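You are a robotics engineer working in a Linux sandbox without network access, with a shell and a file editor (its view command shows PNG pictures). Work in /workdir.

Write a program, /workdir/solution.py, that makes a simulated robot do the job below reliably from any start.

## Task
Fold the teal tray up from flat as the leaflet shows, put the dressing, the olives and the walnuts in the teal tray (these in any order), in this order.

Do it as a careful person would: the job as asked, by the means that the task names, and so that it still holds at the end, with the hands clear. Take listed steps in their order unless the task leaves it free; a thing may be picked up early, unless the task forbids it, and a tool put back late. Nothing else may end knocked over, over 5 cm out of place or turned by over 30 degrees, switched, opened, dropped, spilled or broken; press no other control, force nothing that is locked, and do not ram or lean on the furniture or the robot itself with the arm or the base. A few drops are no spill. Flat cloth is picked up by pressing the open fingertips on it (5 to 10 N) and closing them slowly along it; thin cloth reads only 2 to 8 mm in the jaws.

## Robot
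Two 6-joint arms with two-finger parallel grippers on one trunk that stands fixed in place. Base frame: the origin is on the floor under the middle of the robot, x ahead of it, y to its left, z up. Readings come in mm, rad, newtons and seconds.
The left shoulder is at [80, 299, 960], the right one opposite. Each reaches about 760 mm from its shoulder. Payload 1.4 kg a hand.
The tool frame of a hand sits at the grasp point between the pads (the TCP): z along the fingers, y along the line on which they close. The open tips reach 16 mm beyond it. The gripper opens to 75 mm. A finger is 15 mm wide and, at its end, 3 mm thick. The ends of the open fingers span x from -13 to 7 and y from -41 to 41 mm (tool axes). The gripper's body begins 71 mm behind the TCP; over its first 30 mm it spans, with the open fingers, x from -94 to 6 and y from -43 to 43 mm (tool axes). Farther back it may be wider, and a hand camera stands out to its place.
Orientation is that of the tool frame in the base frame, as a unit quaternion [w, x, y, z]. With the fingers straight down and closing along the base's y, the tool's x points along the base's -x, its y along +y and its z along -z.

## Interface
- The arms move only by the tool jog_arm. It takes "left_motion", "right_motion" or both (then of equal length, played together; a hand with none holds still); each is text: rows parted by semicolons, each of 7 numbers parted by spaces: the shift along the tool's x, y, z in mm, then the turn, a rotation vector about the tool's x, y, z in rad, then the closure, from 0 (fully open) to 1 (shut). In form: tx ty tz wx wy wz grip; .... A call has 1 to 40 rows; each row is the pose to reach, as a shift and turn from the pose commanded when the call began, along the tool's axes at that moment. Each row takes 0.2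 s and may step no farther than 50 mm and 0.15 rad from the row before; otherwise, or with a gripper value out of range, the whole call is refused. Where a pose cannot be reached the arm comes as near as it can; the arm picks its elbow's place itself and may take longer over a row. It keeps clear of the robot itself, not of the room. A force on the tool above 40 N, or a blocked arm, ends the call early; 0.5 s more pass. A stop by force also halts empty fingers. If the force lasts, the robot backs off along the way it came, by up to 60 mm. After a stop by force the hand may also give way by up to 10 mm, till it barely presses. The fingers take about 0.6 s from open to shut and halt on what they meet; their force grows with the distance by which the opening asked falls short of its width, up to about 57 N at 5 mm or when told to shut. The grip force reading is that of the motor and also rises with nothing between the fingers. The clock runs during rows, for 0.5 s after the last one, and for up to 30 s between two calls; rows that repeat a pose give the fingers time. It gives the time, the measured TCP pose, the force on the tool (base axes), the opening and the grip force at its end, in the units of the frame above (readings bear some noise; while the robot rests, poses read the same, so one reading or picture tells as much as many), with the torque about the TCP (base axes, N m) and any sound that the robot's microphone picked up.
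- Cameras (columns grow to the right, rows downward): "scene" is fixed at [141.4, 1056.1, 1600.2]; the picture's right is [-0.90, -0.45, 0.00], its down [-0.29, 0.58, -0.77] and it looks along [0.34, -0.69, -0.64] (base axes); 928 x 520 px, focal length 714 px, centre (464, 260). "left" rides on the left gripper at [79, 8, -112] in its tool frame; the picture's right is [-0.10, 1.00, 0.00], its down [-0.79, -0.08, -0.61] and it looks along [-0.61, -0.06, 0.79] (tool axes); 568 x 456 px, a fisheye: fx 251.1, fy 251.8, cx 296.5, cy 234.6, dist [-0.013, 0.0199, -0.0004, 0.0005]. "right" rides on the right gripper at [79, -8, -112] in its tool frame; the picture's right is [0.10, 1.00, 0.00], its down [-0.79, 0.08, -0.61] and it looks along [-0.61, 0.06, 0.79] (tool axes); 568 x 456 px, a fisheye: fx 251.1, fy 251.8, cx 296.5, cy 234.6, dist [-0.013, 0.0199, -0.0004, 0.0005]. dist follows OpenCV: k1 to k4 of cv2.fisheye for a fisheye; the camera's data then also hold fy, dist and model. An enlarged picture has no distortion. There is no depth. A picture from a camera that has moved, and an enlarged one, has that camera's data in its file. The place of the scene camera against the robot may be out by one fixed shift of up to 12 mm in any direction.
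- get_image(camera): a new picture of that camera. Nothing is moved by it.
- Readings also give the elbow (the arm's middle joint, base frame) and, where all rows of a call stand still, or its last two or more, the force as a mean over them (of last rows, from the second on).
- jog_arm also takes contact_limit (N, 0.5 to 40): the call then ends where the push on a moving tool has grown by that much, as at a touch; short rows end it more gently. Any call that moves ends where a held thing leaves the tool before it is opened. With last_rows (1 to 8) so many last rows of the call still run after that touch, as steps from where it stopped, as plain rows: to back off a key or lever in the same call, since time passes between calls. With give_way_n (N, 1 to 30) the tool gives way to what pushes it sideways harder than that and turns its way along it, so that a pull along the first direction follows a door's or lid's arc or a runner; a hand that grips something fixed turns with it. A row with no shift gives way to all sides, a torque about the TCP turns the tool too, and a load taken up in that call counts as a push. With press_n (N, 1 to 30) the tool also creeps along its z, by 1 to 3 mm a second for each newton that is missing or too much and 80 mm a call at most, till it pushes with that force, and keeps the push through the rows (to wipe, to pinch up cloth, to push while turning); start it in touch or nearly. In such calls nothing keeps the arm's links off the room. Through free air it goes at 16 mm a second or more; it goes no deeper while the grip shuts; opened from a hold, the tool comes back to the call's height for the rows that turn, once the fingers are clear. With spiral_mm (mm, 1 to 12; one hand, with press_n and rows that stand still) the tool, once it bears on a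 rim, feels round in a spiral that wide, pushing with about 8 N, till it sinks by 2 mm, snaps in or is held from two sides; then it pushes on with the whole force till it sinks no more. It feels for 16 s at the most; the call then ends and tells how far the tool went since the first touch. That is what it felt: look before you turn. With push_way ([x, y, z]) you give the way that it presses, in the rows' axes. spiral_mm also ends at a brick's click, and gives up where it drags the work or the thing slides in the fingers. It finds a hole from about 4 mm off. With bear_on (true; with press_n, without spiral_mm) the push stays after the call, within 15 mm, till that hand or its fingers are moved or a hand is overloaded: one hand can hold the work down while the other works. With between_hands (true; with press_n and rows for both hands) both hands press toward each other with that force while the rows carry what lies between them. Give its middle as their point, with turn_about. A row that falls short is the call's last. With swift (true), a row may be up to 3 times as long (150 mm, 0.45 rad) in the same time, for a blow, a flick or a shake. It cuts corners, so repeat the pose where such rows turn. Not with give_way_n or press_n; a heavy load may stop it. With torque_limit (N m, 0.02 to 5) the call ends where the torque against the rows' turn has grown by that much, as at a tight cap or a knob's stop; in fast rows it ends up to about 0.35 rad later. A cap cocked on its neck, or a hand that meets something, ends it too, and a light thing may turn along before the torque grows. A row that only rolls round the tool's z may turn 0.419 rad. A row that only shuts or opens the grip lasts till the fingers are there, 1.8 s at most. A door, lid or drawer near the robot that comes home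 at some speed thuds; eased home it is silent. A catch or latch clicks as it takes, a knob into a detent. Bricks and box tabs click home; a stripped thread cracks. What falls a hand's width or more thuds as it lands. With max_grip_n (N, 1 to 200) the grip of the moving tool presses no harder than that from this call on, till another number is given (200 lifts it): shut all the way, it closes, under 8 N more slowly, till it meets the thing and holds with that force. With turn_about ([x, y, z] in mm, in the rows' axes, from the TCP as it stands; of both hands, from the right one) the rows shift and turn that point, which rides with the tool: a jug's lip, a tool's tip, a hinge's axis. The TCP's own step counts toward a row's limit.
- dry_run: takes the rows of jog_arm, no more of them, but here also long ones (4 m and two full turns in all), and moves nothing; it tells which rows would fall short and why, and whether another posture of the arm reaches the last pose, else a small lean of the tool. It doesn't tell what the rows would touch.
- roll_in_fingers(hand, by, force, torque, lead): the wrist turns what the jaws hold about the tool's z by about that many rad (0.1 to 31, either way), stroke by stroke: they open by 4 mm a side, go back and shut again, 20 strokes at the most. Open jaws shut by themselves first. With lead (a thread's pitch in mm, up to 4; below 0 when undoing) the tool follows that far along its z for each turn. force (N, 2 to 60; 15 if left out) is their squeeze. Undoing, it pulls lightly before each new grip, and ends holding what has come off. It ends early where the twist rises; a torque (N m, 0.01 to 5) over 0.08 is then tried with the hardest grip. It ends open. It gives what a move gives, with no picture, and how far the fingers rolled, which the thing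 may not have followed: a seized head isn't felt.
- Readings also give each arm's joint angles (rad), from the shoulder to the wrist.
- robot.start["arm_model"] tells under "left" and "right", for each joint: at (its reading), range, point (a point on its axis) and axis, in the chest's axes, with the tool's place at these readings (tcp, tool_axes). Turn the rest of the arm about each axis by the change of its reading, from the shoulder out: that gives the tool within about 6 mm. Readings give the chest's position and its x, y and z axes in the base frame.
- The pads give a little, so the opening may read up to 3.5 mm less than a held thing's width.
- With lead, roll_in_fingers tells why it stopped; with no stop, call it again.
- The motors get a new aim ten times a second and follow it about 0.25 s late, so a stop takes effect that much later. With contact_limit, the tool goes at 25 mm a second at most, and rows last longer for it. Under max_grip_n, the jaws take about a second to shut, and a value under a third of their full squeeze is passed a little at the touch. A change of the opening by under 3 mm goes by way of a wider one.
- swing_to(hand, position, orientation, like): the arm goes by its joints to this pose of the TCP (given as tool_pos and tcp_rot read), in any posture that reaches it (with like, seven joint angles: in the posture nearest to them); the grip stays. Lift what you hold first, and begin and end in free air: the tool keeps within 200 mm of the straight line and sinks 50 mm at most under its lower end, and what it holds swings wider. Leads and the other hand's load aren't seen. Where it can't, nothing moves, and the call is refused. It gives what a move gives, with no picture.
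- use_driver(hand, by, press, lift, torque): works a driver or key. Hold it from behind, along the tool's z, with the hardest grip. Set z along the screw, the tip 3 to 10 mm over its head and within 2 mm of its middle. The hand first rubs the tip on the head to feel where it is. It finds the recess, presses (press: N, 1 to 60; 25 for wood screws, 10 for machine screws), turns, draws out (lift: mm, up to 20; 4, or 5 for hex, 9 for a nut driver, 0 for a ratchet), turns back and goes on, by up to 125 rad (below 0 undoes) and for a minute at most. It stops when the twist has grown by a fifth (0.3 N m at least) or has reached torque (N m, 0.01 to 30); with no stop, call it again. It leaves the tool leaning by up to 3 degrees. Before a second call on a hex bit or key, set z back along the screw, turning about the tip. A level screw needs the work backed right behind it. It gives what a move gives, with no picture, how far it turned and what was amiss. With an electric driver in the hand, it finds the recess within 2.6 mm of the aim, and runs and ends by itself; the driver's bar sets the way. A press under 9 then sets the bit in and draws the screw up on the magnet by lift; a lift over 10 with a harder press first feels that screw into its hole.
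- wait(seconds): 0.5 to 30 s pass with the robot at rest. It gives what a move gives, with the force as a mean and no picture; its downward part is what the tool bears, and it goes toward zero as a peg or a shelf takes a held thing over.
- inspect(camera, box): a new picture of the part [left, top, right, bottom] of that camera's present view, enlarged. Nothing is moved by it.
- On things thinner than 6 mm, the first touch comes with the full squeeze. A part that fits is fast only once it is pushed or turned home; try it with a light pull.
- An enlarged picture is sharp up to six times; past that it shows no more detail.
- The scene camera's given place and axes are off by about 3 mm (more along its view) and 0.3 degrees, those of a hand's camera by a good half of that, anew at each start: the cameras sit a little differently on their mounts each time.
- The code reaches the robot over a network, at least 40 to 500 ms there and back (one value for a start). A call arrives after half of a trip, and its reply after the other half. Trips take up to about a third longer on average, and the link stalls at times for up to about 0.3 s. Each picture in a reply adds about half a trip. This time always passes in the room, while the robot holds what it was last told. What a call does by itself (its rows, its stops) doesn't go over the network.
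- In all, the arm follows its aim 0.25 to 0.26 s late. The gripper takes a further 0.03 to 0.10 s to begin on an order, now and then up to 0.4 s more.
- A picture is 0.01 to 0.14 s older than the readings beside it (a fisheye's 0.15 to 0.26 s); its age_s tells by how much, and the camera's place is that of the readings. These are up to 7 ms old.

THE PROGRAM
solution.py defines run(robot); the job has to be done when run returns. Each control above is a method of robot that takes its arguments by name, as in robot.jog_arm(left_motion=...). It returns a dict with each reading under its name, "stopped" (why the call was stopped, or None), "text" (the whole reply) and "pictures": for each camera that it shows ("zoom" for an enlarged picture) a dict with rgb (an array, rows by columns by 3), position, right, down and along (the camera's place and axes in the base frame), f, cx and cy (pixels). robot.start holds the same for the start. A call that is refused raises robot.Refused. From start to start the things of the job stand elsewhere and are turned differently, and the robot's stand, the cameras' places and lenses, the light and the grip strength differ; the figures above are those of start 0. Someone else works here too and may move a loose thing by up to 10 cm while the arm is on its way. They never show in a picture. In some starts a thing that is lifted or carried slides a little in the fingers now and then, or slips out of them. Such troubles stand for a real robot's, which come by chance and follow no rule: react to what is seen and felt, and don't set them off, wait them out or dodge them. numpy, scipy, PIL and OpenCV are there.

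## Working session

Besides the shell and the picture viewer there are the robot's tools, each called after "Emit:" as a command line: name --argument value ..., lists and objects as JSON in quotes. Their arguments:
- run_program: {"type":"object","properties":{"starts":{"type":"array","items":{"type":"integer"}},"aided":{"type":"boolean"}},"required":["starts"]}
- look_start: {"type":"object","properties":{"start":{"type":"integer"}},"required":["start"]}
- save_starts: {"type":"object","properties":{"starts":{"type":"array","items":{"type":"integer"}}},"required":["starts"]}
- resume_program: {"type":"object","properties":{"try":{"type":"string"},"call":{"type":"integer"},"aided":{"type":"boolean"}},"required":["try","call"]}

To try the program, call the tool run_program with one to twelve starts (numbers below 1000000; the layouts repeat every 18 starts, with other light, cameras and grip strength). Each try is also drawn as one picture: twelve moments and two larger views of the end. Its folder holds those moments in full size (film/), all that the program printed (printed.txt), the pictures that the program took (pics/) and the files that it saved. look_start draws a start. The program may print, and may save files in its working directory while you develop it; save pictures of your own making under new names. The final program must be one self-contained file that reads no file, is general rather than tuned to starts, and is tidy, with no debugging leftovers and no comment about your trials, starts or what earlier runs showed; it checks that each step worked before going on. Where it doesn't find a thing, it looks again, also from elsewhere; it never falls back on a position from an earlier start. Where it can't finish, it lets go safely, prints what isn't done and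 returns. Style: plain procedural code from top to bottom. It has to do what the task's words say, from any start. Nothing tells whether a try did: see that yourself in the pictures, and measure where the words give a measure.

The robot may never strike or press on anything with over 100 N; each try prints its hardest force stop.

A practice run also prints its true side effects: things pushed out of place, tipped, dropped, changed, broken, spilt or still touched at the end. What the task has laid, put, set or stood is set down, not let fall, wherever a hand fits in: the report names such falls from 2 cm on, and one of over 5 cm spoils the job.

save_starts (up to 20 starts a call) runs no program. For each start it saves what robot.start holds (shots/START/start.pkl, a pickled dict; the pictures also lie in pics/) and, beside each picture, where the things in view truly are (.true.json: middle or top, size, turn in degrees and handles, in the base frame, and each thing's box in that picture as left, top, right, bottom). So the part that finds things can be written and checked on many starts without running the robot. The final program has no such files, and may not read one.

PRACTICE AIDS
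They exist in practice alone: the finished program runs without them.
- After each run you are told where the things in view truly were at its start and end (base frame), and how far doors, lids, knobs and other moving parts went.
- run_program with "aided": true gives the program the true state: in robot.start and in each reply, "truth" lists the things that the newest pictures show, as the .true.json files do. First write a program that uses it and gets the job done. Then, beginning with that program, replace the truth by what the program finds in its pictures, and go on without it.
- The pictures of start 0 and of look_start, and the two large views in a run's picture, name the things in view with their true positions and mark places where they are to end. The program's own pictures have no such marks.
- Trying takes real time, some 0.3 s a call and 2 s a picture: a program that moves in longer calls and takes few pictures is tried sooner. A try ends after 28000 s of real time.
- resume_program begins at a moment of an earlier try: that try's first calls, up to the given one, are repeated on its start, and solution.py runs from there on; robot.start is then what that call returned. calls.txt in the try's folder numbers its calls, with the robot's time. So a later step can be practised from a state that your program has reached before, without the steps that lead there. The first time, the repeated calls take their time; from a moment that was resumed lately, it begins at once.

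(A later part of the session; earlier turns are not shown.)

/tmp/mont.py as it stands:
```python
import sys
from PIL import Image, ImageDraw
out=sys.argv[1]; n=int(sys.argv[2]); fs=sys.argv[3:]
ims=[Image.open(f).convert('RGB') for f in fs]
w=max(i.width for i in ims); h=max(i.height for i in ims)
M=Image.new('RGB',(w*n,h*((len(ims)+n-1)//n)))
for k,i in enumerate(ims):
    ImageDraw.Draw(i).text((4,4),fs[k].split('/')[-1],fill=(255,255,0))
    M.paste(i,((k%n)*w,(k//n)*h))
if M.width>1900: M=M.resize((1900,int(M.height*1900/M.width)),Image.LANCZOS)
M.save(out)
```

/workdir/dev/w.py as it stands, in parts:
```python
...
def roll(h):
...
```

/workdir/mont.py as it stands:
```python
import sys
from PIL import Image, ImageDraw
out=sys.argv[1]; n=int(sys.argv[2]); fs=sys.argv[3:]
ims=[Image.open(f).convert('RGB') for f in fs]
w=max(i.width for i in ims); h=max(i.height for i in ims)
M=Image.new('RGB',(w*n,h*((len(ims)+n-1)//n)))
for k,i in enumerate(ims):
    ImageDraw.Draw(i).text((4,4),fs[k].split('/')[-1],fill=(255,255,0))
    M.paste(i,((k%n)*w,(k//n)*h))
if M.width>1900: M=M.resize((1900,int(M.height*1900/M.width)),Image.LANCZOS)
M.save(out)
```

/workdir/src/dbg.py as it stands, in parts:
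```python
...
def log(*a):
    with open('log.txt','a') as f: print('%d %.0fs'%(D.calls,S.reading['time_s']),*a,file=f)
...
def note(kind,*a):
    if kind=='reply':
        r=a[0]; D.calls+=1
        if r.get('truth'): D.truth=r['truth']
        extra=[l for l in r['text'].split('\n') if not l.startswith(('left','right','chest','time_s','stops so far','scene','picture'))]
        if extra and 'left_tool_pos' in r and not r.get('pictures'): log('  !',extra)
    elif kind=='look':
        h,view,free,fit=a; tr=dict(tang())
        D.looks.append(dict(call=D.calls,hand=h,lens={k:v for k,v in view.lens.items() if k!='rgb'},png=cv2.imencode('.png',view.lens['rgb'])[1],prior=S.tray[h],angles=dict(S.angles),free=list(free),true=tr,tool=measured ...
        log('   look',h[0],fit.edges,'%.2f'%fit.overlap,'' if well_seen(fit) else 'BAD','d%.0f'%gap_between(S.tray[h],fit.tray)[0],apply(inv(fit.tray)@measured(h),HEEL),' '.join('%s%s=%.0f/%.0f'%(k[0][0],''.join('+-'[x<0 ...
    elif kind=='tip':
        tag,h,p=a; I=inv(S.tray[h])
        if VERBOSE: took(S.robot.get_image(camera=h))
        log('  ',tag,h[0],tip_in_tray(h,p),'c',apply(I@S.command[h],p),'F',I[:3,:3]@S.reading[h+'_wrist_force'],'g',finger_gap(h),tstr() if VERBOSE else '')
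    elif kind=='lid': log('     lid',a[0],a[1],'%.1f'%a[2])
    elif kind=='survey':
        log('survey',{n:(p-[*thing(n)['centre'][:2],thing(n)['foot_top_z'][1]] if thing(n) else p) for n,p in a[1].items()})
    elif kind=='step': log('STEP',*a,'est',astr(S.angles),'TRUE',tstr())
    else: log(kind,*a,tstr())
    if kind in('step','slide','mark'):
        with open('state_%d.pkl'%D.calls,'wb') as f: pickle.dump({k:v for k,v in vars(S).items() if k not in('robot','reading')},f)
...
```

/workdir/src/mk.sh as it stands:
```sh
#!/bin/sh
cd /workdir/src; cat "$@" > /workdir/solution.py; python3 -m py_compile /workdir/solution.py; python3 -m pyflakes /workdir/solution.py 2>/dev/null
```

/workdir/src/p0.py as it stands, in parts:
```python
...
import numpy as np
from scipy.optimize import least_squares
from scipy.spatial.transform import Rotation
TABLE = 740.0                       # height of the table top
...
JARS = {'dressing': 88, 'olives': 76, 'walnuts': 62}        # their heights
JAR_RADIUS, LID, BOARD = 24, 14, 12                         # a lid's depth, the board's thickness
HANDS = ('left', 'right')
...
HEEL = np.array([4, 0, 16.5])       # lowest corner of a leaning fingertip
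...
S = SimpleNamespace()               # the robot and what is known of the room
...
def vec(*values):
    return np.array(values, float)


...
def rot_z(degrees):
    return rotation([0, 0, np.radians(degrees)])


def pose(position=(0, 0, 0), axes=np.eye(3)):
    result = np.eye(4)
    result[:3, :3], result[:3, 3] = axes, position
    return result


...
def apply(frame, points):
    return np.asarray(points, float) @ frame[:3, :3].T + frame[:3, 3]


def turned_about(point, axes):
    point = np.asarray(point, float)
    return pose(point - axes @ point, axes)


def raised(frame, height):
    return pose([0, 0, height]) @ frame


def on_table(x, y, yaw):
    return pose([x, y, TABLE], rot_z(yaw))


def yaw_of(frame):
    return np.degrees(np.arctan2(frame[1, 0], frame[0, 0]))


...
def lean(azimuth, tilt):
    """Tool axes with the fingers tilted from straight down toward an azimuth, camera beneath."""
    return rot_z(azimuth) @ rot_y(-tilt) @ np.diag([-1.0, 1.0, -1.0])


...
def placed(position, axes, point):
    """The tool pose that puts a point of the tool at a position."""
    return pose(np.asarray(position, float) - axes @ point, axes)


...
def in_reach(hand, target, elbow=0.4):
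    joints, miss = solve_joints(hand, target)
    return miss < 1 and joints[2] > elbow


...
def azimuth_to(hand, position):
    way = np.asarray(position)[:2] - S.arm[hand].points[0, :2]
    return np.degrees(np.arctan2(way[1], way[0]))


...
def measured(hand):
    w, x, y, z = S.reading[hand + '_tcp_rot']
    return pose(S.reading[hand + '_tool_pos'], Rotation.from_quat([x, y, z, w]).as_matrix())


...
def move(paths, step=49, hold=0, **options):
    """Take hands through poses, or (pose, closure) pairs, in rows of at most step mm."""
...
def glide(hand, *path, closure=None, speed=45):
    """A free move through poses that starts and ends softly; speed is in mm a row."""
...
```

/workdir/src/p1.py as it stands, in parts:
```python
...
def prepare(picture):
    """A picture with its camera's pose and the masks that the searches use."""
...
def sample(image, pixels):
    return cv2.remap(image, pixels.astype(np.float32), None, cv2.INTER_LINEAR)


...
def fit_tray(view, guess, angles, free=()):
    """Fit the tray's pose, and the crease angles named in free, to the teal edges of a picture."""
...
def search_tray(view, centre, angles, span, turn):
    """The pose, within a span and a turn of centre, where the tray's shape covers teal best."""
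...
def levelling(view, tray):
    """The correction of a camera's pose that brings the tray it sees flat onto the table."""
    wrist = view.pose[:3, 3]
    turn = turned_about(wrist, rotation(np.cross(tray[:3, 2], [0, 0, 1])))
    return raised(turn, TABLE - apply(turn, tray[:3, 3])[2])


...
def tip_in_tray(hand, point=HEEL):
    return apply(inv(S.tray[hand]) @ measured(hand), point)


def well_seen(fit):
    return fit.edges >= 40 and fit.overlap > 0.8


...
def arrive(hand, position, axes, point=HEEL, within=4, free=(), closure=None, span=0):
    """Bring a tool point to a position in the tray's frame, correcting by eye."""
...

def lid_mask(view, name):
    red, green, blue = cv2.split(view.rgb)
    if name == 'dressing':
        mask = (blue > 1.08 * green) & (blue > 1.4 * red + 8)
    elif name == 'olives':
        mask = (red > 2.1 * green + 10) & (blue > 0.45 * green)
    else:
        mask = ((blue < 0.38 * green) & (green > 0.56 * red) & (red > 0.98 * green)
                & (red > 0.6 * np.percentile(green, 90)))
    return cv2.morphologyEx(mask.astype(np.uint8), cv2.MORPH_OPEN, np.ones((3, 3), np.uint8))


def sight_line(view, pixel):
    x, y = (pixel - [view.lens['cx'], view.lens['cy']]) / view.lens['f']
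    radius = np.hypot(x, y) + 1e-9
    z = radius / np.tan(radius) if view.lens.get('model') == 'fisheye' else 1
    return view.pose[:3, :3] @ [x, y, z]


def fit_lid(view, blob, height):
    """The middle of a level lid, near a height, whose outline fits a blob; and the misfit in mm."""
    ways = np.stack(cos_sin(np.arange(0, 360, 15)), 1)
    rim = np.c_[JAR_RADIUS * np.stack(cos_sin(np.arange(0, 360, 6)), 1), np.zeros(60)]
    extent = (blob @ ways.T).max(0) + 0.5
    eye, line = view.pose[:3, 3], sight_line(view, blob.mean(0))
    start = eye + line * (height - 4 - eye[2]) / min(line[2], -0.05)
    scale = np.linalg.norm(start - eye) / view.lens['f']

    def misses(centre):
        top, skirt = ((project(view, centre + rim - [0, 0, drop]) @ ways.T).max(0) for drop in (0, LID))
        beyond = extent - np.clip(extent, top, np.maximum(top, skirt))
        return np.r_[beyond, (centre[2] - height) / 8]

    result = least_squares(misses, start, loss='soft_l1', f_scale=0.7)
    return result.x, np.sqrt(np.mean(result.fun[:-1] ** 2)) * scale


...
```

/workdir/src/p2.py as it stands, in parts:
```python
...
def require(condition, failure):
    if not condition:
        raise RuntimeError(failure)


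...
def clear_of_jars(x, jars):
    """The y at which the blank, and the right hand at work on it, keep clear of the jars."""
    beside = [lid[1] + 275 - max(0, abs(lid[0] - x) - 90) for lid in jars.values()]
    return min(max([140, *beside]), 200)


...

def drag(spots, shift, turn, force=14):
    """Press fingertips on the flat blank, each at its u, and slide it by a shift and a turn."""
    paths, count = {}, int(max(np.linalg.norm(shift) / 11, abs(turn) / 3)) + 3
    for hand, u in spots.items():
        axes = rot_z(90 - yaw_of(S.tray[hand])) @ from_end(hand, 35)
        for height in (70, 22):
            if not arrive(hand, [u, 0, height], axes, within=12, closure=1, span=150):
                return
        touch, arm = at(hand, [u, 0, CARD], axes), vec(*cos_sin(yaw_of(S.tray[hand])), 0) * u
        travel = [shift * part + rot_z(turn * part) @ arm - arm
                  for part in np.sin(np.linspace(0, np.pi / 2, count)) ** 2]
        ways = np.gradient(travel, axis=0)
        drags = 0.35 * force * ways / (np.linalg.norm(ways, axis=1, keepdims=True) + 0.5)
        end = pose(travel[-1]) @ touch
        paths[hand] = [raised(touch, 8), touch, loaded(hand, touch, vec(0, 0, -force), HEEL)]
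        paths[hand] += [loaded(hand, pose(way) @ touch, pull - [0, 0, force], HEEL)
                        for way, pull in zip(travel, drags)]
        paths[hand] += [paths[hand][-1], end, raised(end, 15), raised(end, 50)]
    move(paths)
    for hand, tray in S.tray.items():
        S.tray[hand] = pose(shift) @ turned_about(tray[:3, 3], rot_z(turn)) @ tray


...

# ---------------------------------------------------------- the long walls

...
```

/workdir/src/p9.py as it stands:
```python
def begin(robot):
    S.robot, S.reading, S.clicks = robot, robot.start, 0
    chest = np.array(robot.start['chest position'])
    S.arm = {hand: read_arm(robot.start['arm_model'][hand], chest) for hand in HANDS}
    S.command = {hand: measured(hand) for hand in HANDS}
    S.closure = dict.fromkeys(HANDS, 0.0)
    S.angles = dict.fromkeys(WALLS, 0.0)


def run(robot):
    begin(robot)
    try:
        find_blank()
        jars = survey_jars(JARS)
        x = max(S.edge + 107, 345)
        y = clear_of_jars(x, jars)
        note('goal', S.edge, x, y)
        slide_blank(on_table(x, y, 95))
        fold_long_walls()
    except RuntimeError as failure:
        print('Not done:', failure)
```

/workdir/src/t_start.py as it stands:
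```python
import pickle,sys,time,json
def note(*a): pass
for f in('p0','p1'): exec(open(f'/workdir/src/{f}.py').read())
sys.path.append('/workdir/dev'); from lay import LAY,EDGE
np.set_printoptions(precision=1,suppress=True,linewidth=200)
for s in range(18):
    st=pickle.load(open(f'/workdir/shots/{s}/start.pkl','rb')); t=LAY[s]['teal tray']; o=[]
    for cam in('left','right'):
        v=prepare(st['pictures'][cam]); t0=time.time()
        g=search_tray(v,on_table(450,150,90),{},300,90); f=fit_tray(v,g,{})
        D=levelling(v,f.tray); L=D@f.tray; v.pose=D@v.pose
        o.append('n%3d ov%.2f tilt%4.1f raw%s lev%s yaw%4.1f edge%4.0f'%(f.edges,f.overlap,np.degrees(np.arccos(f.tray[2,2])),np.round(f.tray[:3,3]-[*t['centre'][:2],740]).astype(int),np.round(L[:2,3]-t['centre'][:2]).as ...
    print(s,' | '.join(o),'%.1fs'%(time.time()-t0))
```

```bash
cd /workdir/runs; ls 057_start0; for s in 0 17 5; do echo == $s; f=$(find 057_start$s -name log.txt); grep -v " lid " $f | head -32 | cut -c1-170; done
```

```text
calls.txt
film
film.png
log.txt
looks.pkl
pics
printed.txt
solution.py
state_124.pkl
state_13.pkl
state_150.pkl
state_20.pkl
state_46.pkl
state_72.pkl
state_98.pkl
== 0
3 4s survey {'olives': array([ 2., 19., -5.])}
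5 6s survey {'olives': array([ 2., 19., -5.]), 'walnuts': array([ 38.,  34., -30.])}
7 9s survey {'olives': array([ 2., 19., -5.]), 'walnuts': array([ 38.,  34., -30.])}
9 12s survey {'olives': array([ 2., 19., -5.]), 'walnuts': array([ 38.,  34., -30.])}
10 12s survey {'olives': array([ 2., 19., -5.]), 'walnuts': array([ 38.,  34., -30.])}
10 12s goal 356.0 463.0 199.1602918391746 (541 275 y82 t0) W -0 -0
13 17s    look l 192 0.97  d7 [ 49.  51. 195.] 
13 17s slide [-75. -78.  -0.] 11.324630303828428 (541 275 y82 t0) W -0 -0
15 19s    look l 170 0.99  d3 [ 3.  0. 68.] 
17 21s    look l 158 0.98  d1 [-1. -1. 24.] 
20 27s    look l 182 0.98  d29 [51. 24. 83.] 
20 27s slide [-25. -14.  -0.] 11.806751236955108 (491 211 y81 t0) W 0 0
24 34s    look l 223 0.97  d3 [125.   5.  70.] 
26 35s    look l 192 0.97  d2 [127.  -1.  19.] 
28 36s    look r 207 0.95  d17 [-102.   38.  199.] 
30 38s    look r 208 0.95  d1 [-98.  37. 191.] 
32 39s    look r 203 0.95  d1 [-93.  36. 186.] 
34 40s    look r 201 0.95  d2 [-91.  34. 174.] 
36 41s    look r 195 0.96  d2 [-84.  32. 168.] 
38 43s    look r 197 0.96  d1 [-81.  30. 160.] 
40 44s    look r 195 0.96  d1 [-76.  29. 151.] 
42 45s    look r 194 0.96  d0 [-73.  28. 142.] 
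46 49s    look l 192 0.98  d27 [51. 35. 86.] 
46 49s slide [-26. -13.  -0.] 12.021433412469847 (491 211 y81 t0) W 0 0
50 54s    look l 221 0.96  d2 [123.   1.  71.] 
52 55s    look l 195 0.97  d1 [125.  -0.  22.] 
54 56s    look r 195 0.96  d16 [-70.  29. 132.] 
56 58s    look r 195 0.96  d1 [-70.  28. 134.] 
58 59s    look r 194 0.96  d1 [-68.  27. 132.] 
60 60s    look r 193 0.96  d0 [-68.  27. 130.] 
62 61s    look r 194 0.96  d1 [-66.  28. 126.] 
64 62s    look r 191 0.96  d0 [-65.  28. 123.] 
== 17
3 5s survey {'dressing': array([ 19.,   1., -26.])}
5 7s survey {'dressing': array([ 19.,   1., -26.]), 'olives': array([20., -7., -1.]), 'walnuts': array([ 30., -10.,  -3.])}
5 7s goal 258.0 365.0 140 (442 24 y144 t0) W -0 -0
7 12s    look l 197 0.97  d10 [69.  1. 92.] 
7 12s slide [-78. 110.   0.] -48.962184107138484 (442 24 y144 t0) W -0 -0
9 15s    look l 182 0.98  d5 [ 2. -2. 65.] 
11 17s    look l 177 0.98  d2 [ 1. -2. 23.] 
14 26s    look l 207 0.97  d28 [95. -7. 89.] 
14 26s slide [-43.  28.   0.] -46.844175520016734 (410 108 y142 t0) W 0 0
19 36s    look l 241 0.96  d2 [126.  -2.  70.] 
21 38s    look l 225 0.96  d2 [128.  -1.  22.] 
23 40s    look r 160 0.98  d30 [-17.   6.  49.] 
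25 42s    look r 157 0.98  d4 [-3.  3. 65.] 
27 44s    look r 141 0.98  d4 [ 1. -4. 26.] 
31 54s    look l 210 0.97  d34 [76. -3. 81.] 
31 54s slide [-34.   0.   0.] -30.610624469818276 (402 138 y126 t0) W 0 0
35 59s    look l 240 0.96  d2 [125.  -1.  73.] 
37 61s    look l 209 0.97  d2 [127.  -0.  21.] 
39 64s    look r 169 0.98  d30 [-20.   1.  50.] 
41 65s    look r 173 0.98  d5 [-5.  2. 65.] 
43 67s    look r 149 0.98  d4 [ 2. -4. 26.] 
47 76s    look l 206 0.97  d28 [74. -3. 84.] 
47 76s slide [-28.  -0.   0.] -24.86096055540503 (397 139 y121 t0) W 0 0
51 82s    look l 233 0.96  d2 [126.  -0.  71.] 
53 84s    look l 201 0.97  d2 [128.   1.  22.] 
55 86s    look r 175 0.98  d31 [-20.   1.  51.] 
57 88s    look r 170 0.98  d4 [-5. -1. 66.] 
59 90s    look r 159 0.98  d4 [ 2. -3. 25.] 
63 98s    look l 202 0.97  d25 [73.  1. 82.] 
63 98s slide [-25.  -1.   0.] -21.496437804505774 (394 139 y117 t0) W 0 0
67 104s    look l 226 0.96  d3 [126.  -2.  73.] 
69 106s    look l 198 0.97  d2 [127.  -1.  22.] 
== 5
3 4s survey {'olives': array([  7.,  -3., -17.])}
5 6s survey {'olives': array([  7.,  -3., -17.]), 'dressing': array([ 17.,  -3., -23.]), 'walnuts': array([  7.,  20., -14.])}
5 6s goal 160.0 345 191.38139355981463 (330 266 y109 t0) W -0 -0
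8 12s    look l 200 0.98  d16 [73. -9. 87.] 
8 12s slide [ 20. -69.   0.] -14.920687807345956 (330 266 y109 t0) W -0 -0
10 15s    look l 169 0.98  d4 [-3. -2. 70.] 
12 17s    look l 161 0.98  d4 [-1.  3. 23.] 
13 20s   ! ['stopped in row 10 (left hand): the force on the tool passed its limit at 40 N (the readings are from after the stop); the commanded pose is now the measured 
15 23s    look l 174 0.98  d49 [20.  3. 86.] 
15 23s slide [ 13. -50.   0.] -15.165775723158731 (338 244 y110 t0) W 0 0
17 25s    look l 169 0.98  d2 [ 1. -1. 67.] 
19 27s    look l 160 0.98  d3 [ 0.  3. 25.] 
20 30s   ! ['stopped in row 8 (left hand): the force on the tool passed its limit at 40 N (the readings are from after the stop); the commanded pose is now the measured o
22 32s    look l 177 0.98  d46 [23.  1. 85.] 
22 32s slide [ 12. -45.   0.] -15.183000348924125 (339 238 y110 t0) W 0 0
24 35s    look l 170 0.98  d2 [ 2.  0. 69.] 
26 37s    look l 156 0.98  d3 [-1.  2. 23.] 
29 43s    look l 189 0.98  d10 [61.  0. 86.] 
29 43s slide [  0. -10.   0.] -15.278848994780091 (350 203 y110 t0) W 0 0
34 53s    look l 222 0.97  d4 [125.  -1.  67.] 
36 55s    look l 202 0.97  d3 [125.   5.  23.] 
38 57s    look r 157 0.98  d8 [ 2. -2. 65.] 
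40 59s    look r 154 0.98  d0 [ 0.  1. 22.] 
44 68s    look l 189 0.98  d8 [ 62. -15.  84.] 
44 68s slide [-3. -7.  0.] -13.765957768872951 (354 200 y108 t0) W 0 0
48 74s    look l 219 0.97  d2 [126.   1.  72.] 
50 76s    look l 199 0.97  d3 [125.   3.  20.] 
52 78s    look r 159 0.98  d6 [-0. -3. 64.] 
54 80s    look r 154 0.98  d1 [-1.  2. 20.] 
58 89s    look l 189 0.98  d6 [ 61. -15.  87.] 
58 89s slide [-3. -5.  0.] -12.559381839581476 (354 198 y107 t0) W 0 0
62 94s    look l 219 0.97  d2 [125.   1.  70.] 
```

```bash
cd /workdir/runs; grep " lid " 057_start0/log.txt | head -14;  grep " lid " 057_start5/log.txt | head; ls 057_start0/pics | head -8; python3 ../mont.py /tmp/a.png 3 $(ls 057_start0/pics/*right.png | head -3) $(ls 057_start5/pics/*right.png | head -2) $(ls 057_start17/pics/*right.png | head -1); grep -n "reach" 057_start0/*.txt | head -3
```

```text
3 4s      lid dressing [475. -82. 805.] 0.8
3 4s      lid olives [530. -76. 823.] 0.5
3 4s      lid walnuts [637. -42. 784.] 0.8
5 6s      lid dressing [478. -85. 810.] 0.6
5 6s      lid walnuts [645. -47. 784.] 0.7
7 9s      lid dressing [468. -61. 791.] 0.6
9 12s      lid dressing [489. -85. 796.] 0.7
10 12s      lid dressing [ 529. -410.  659.] 3.2
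3 4s      lid dressing [ 394. -270.  784.] 0.3
3 4s      lid olives [ 345. -182.  811.] 0.4
5 6s      lid dressing [ 384. -256.  817.] 0.5
5 6s      lid walnuts [316. -84. 800.] 1.1
000_left.json
000_left.png
000_right.json
000_right.png
000_scene.json
000_scene.png
001_left.json
001_left.png
057_start0/printed.txt:1:Not done: the blank could not be slid into reach
```

View /tmp/a.png

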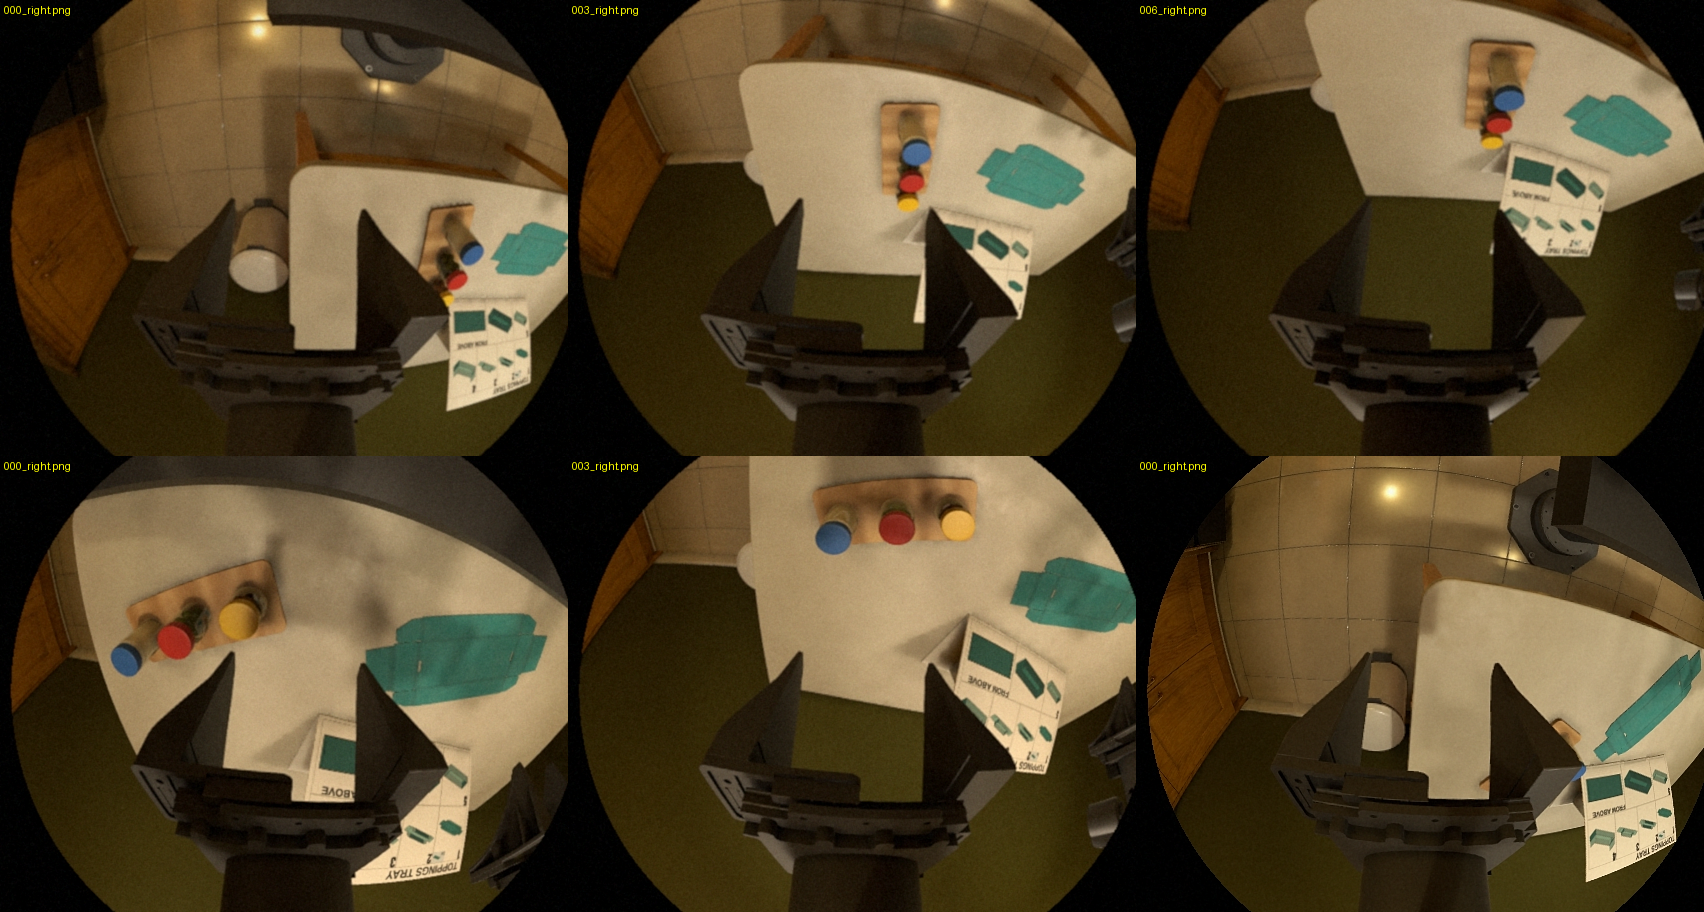

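```bash
cd /workdir/src && python3 - <<'E'
s=open('p1.py').read()
a=s.index("def lid_mask"); b=s.index("def sight_line")
s=s[:a]+'''def lid_blobs(view, name):
    """Outlines of the patches that have a lid's colour, at several degrees of strictness."""
    red, green, blue = cv2.split(view.rgb + 4)
    if name == 'dressing':
        colour, levels = np.minimum(blue / green, blue / red / 1.2), (1.05, 1.2)
    elif name == 'olives':
        colour, levels = red / green * (blue > 0.45 * green), (1.9, 2.5)
    else:
        bright = (red > 0.45 * np.percentile(green, 90)) & (red > 0.97 * green) & (green > 0.55 * red)
        colour, levels = (green - blue) / red * bright, (0.34, 0.39, 0.45, 0.52)
    for level in levels:
        mask = cv2.morphologyEx((colour > level).astype(np.uint8), cv2.MORPH_OPEN, np.ones((3, 3), np.uint8))
        for contour in cv2.findContours(mask, cv2.RETR_EXTERNAL, cv2.CHAIN_APPROX_NONE)[0]:
            hull = cv2.convexHull(contour)
            if cv2.contourArea(contour) > max(60, 0.8 * cv2.contourArea(hull)):
                yield contour[:, 0].astype(float)


def sharpen_outline(view, blob):
    """Shift each point of an outline to where the colour changes fastest; also gives that change."""
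    normals = (np.roll(blob, 3, 0) - np.roll(blob, -3, 0)) @ [[0, 1], [-1, 0]]
    normals /= np.linalg.norm(normals, axis=1, keepdims=True) + 1e-9
    normals *= np.sign((normals * (blob - blob.mean(0))).sum())
    offsets = np.arange(-3, 4.1, 0.5)
    colour = sample(view.rgb, blob[:, None] + offsets[:, None] * normals[:, None])
    change = np.linalg.norm(colour[:, 2:] - colour[:, :-2], axis=2)
    weight = np.maximum(change - 0.6 * change.max(1, keepdims=True), 0) + 1e-6
    shift = median_filter(weight @ offsets[1:-1] / weight.sum(1), 7, mode='wrap')
    return blob + shift[:, None] * normals, np.percentile(change.max(1), 35)


'''+s[b:]
s=s.replace("extent = (blob @ ways.T).max(0) + 0.5","extent = (blob @ ways.T).max(0)")
a=s.index("    result = least_squares"); 
s=s[:a]+'''    if not 0.4 < np.ptp(blob, axis=0).max() * scale / (2 * JAR_RADIUS) < 2:
        return start, np.inf
    result = least_squares(misses, start, loss='soft_l1', f_scale=0.7)
    return result.x, np.sqrt(np.mean(result.fun ** 2)) * scale


def find_lid(view, name, foot=TABLE + BOARD):
    """Where the middle of a jar's lid is, or None if the picture does not show it whole."""
    height, best = foot + JARS[name], (1.5, None)
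    for blob in lid_blobs(view, name):
        outline, contrast = sharpen_outline(view, blob)
        centre, misfit = fit_lid(view, outline, height)
        note('lid', name, centre, misfit, contrast)
        if misfit < best[0] and contrast > 12 and abs(centre[2] - height) < 35 and S.edge < centre[0] < 900:
            best = misfit, centre
    return best[1]


'''
open('p1.py','w').write(s)
s=open('p0.py').read()
s=s.replace("from scipy.optimize","from scipy.ndimage import median_filter\nfrom scipy.optimize")
open('p0.py','w').write(s)
E
sed -i "s/elif kind=='lid': log.*/elif kind=='lid': pass/" dbg.py
cat > t_lid.py <<'E'
exec(open('t_start.py').read().split('for s in range')[0])
import glob
def load(f):
    c=json.load(open(f[:-4]+'.json')); c={k:np.array(v) if isinstance(v,list) else v for k,v in c.items()}; c['rgb']=cv2.imread(f)[...,::-1].copy(); return c
C=[]
def note(kind,*a): C.append(a)
items=[(s,f) for s in range(18) for f in sorted(glob.glob(f'/workdir/shots/{s}/pics/*.png'))]+[(s,f) for s in(0,5,17) for f in sorted(glob.glob(f'/workdir/runs/057_start{s}/pics/*right.png'))[1:3]]
R={n:[] for n in JARS}; t0=time.time()
for s,f in items:
    v=prepare(load(f)); S.edge=EDGE[s]; t=LAY[s]['teal tray']; B=on_table(*t['centre'][:2],t['yaw']%180)
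    fit=fit_tray(v,search_tray(v,B,{},45,10),{})
    if well_seen(fit) and 'scene' not in f: v.pose=levelling(v,fit.tray)@v.pose
    for n in JARS:
        C.clear(); p=find_lid(v,n); T=np.r_[LAY[s][n]['centre'][:2],752+JARS[n]]; e=v.pose[:3,3]
        if p is not None:
            c=[c for c in C if c[1] is p][0]
            R[n].append([np.linalg.norm(p-e)/np.linalg.norm(T-e),p[2]-T[2],c[2],c[3],np.linalg.norm(T-e)])
            if np.linalg.norm(p-T)>35: print('far',s,f[-13:],n,p-T,c[2:])
        elif 'runs' in f: print('miss',s,f[-13:],n,[(c[1]-T,round(c[2],1),round(c[3])) for c in C if np.linalg.norm(c[1]-T)<80])
np.set_printoptions(precision=2)
for n in R:
    r=np.array(R[n]); r=r[r[:,4]<450]; print(n,len(R[n]),len(r),np.percentile(r,[5,50,95],axis=0).T.round(2).tolist())
print(time.time()-t0)
E
python3 t_lid.py
```

```text
far 7 /000_left.png walnuts [-22.  -26.5  -8.2] (np.float64(0.7105744196805247), np.float32(28.699389))
far 10 000_scene.png dressing [ 18.6 -33.5  -0.6] (np.float64(0.5739748128442158), np.float32(65.69362))
far 10 000_scene.png olives [ 19.7 -29.6  -1.1] (np.float64(0.5997742902265477), np.float32(50.839714))
far 14 000_right.png dressing [-10.3  31.4 -15.4] (np.float64(0.9813374064824193), np.float32(36.18557))
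far 16 /000_left.png walnuts [ 30.8 -17.8 -14.9] (np.float64(1.2392981777679621), np.float32(45.34488))
miss 17 003_right.png walnuts []
dressing 38 15 [[1.0, 1.03, 1.05], [-15.25, -8.54, 1.41], [0.28, 0.4, 0.68], [34.55, 42.65, 55.34], [308.76, 393.0, 441.51]]
olives 43 14 [[0.99, 1.03, 1.04], [-13.23, -7.78, 4.16], [0.31, 0.47, 0.8], [20.44, 32.74, 58.67], [306.51, 420.81, 444.69]]
walnuts 39 12 [[0.99, 1.03, 1.05], [-13.78, -5.93, 2.7], [0.25, 0.56, 0.66], [20.82, 25.34, 31.36], [291.37, 379.81, 443.19]]
8.488383293151855
```

```bash
cd /workdir/src && python3 - <<'E'
s=open('p2.py').read()
a=s.index("def drag("); b=s.index("# ---------------------------------------------------------- the long walls")
s=s[:a]+'''def hover(hand, u, height, travel=(0, 0, 0)):
    """Bring shut fingers over a spot on the blank's middle line, no more tilted than reach demands."""
    spot = apply(S.tray[hand], [u, 0, 0])
    for tilt in range(15, 56, 5):
        axes = lean(azimuth_to(hand, spot), tilt)
        if all(in_reach(hand, placed(spot + way, axes, HEEL)) for way in (travel, [0, 0, height])):
            break
    return arrive(hand, [u, 0, height], rot_z(-yaw_of(S.tray[hand])) @ axes,
                  within=4 + height / 4, closure=1, span=150)


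def drag(spots, shift, turn):
    """Press fingertips on the flat blank, each at its u, and slide it by a shift and a turn."""
    travel, count = {}, int(max(np.linalg.norm(shift) / 10, abs(turn) / 3)) + 3
    for hand, u in spots.items():
        arm = u * S.tray[hand][:3, 0] * [1, 1, 0]
        travel[hand] = [shift * part + rot_z(turn * part) @ arm - arm for part in np.linspace(0, 1, count)]
        if not (hover(hand, u, 110, travel[hand][-1]) and hover(hand, u, 15, travel[hand][-1])):
            return
    move({hand: [raised(S.command[hand], -tip_in_tray(hand)[2])] for hand in spots}, step=6, hold=3, press_n=4)
    goals = {hand: apply(measured(hand), HEEL) + travel[hand][-1] for hand in spots}
    trails = {hand: (S.command[hand] - measured(hand))[:3, 3] for hand in spots}
    move({hand: [pose(way) @ S.command[hand] for way in travel[hand]] for hand in spots}, press_n=4)
    for _ in range(3):
        short = {hand: (goals[hand] - apply(measured(hand), HEEL)) * [1, 1, 0] for hand in spots}
        note('short', short, [S.reading[h + '_wrist_force'] for h in spots])
        if not 4 < max(map(np.linalg.norm, short.values())) < 60:
            break
        move({hand: [pose(short[hand]) @ S.command[hand]] for hand in spots}, step=6, press_n=4)
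    slack = {hand: (trails[hand] - (S.command[hand] - measured(hand))[:3, 3]) * [1, 1, 0] for hand in spots}
    move({hand: [pose(slack[hand] + [0, 0, z]) @ S.command[hand] for z in (3, 20, 60)] for hand in spots}, step=25)
    for hand, tray in S.tray.items():
        S.tray[hand] = pose(shift) @ turned_about(tray[:3, 3], rot_z(turn)) @ tray


def slide_blank(goal):
    """Bring the flat blank to where both hands can work on it."""
    for _ in range(8):
        require(hover('left', 0, 110) or hover('left', 0, 220), 'the blank was lost from sight')
        tray = S.tray['right'] = S.tray['left']
        shift, turn = (goal - tray)[:3, 3] * [1, 1, 0], yaw_of(goal) - yaw_of(tray)
        note('slide', shift, turn)
        if np.linalg.norm(shift) < 12 and abs(turn) < 5:
            return
        room = vec(max(0, S.edge + 35 + 125 * abs(tray[0, 0]) - goal[0, 3]), 0, 0)
        if abs(turn) < 5 or np.linalg.norm(shift + room) > 45:
            drag({'left': 0}, shift + room, 0)
        else:
            drag({'left': 125, 'right': -125}, shift, turn)
            glide('right', pose([-30, -60, 90]) @ S.command['right'])
    raise RuntimeError('the blank could not be slid into reach')


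'''+s[b:]
s=s.replace("""    return min(max([140, *beside]), 200)""","""    return min(max([140, *beside]), 200, 560 - 0.85 * x)""")
open('p2.py','w').write(s)
s=open('p0.py').read()
s=s.replace("JAR_RADIUS, LID, BOARD = 24, 14, 12   ","JAR_RADIUS, LID, BOARD = 23.3, 14, 12 ")
open('p0.py','w').write(s)
s=open('dbg.py').read()
s=s.replace("""if not l.startswith(('left','right','chest','time_s','stops so far','scene','picture'))]""","""if not l.startswith(('left_','right_','left joints','right joints','chest','time_s','stops so far','scene','picture'))]""")
s=s.replace("log('  !',extra)","log('  !',[l[:150] for l in extra])")
open('dbg.py','w').write(s)
E
./mk.sh p0.py p1.py p2.py p9.py dbg.py
```

```text
(no output)
```

Emit:
run_program --starts '[17]' --aided true

```text
start 17: the program ran to its end; ended at 362 s after 248 calls; force stops 1, the hardest at 40 N; side effects: none; picture: runs/058_start17/film.png
truly, at the start (base frame, mm): teal tray middle [442.0, 24.0, 741.0], turned -36.0 degrees; dressing middle [527.0, -262.0, 796.0], turned 8.0 degrees; teal tray inside top [444.0, 27.0, 742.0], turned -36.0 degrees; olives middle [597.0, -301.0, 790.0], turned 16.0 degrees; walnuts middle [666.0, -341.0, 783.0], turned 24.0 degrees; teal tray left wall top middle [320.0, 112.0, 741.0], turned to -0.0 degrees (shut 90.0, open 0.0); teal tray left outer wall middle [339.0, 98.0, 741.0], turned to 0.0 degrees (shut 90.0, open 0.0); teal tray left inner wall middle [302.0, 125.0, 741.0], turned to -0.0 degrees (shut 90.0, open 0.0); teal tray left front ear middle [304.0, 42.0, 741.0], turned to 0.0 degrees (shut 90.0, open 0.0); teal tray left back ear middle [381.0, 148.0, 741.0], turned to 0.0 degrees (shut 90.0, open 0.0); teal tray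 front wall middle [403.0, -31.0, 741.0], turned to -0.0 degrees (shut 90.0, open 0.0); teal tray back wall middle [481.0, 78.0, 741.0], turned to -0.0 degrees (shut 90.0, open 0.0); teal tray right outer wall middle [545.0, -50.0, 741.0], turned to 0.0 degrees (shut 90.0, open 0.0); teal tray right front ear middle [503.0, -101.0, 741.0], turned to 0.0 degrees (shut 90.0, open 0.0); teal tray right back ear middle [580.0, 5.0, 741.0], turned to 0.0 degrees (shut 90.0, open 0.0); teal tray right wall top middle [564.0, -64.0, 741.0], turned to -0.0 degrees (shut 90.0, open 0.0)
truly, at the end (base frame, mm): teal tray middle [370.0, 132.0, 741.0], turned -77.0 degrees; dressing middle [527.0, -262.0, 796.0], turned 8.0 degrees; teal tray inside top [374.0, 133.0, 742.0], turned -77.0 degrees; olives middle [597.0, -301.0, 790.0], turned 16.0 degrees; walnuts middle [666.0, -341.0, 783.0], turned 24.0 degrees; teal tray left back ear middle [390.0, 262.0, 760.0], turned to -5.1 degrees (shut 90.0, open 0.0); teal tray left front ear middle [293.0, 240.0, 760.0], turned to -12.5 degrees (shut 90.0, open 0.0); teal tray right front ear middle [347.0, 1.0, 760.0], turned to -12.5 degrees (shut 90.0, open 0.0); teal tray left outer wall middle [342.0, 256.0, 741.0], turned to 0.0 degrees (shut 90.0, open 0.0); teal tray right back ear middle [445.0, 23.0, 760.0], turned to -5.1 degrees (shut 90.0, open 0.0); teal tray right outer wall middle [398.0, 8.0, 741.0], turned to 0.0 degrees (shut 90.0, open 0.0); teal tray back wall middle [416.0, 142.0, 762.0], turned to 86.0 degrees (shut 90.0, open 0.0); teal tray front wall middle [324.0, 121.0, 762.0], turned to 88.6 degrees (shut 90.0, open 0.0); teal tray left wall top middle [337.0, 278.0, 741.0], turned to 1.0 degrees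 (shut 90.0, open 0.0); teal tray right wall top middle [403.0, -15.0, 741.0], turned to 0.9 degrees (shut 90.0, open 0.0); teal tray left inner wall middle [332.0, 300.0, 741.0], turned to -0.0 degrees (shut 90.0, open 0.0)
truly, parts that move: teal tray left wall top turns from 90 (shut) to 0 (open) degrees: -0 at the start, -0 to 1.3 on the way, 1 at the end; teal tray left outer wall turns from 90 (shut) to 0 (open) degrees: 0 at the start, -0.1 to 1 on the way, 0 at the end; teal tray left inner wall turns from 90 (shut) to 0 (open) degrees: -0 at the start, -0 to -0 on the way, -0 at the end; teal tray left front ear turns from 90 (shut) to 0 (open) degrees: 0 at the start, -27.7 to 0.3 on the way, -12.5 at the end; teal tray left back ear turns from 90 (shut) to 0 (open) degrees: 0 at the start, -17.5 to 0.5 on the way, -5.1 at the end; teal tray front wall turns from 90 (shut) to 0 (open) degrees: -0 at the start, -0.1 to 149.6 on the way, 88.6 at the end; teal tray back wall turns from 90 (shut) to 0 (open) degrees: -0 at the start, -0 to 145.1 on the way, 86 at the end; teal tray right outer wall turns from 90 (shut) to 0 (open) degrees: 0 at the start, -0.1 to 1 on the way, 0 at the end
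```

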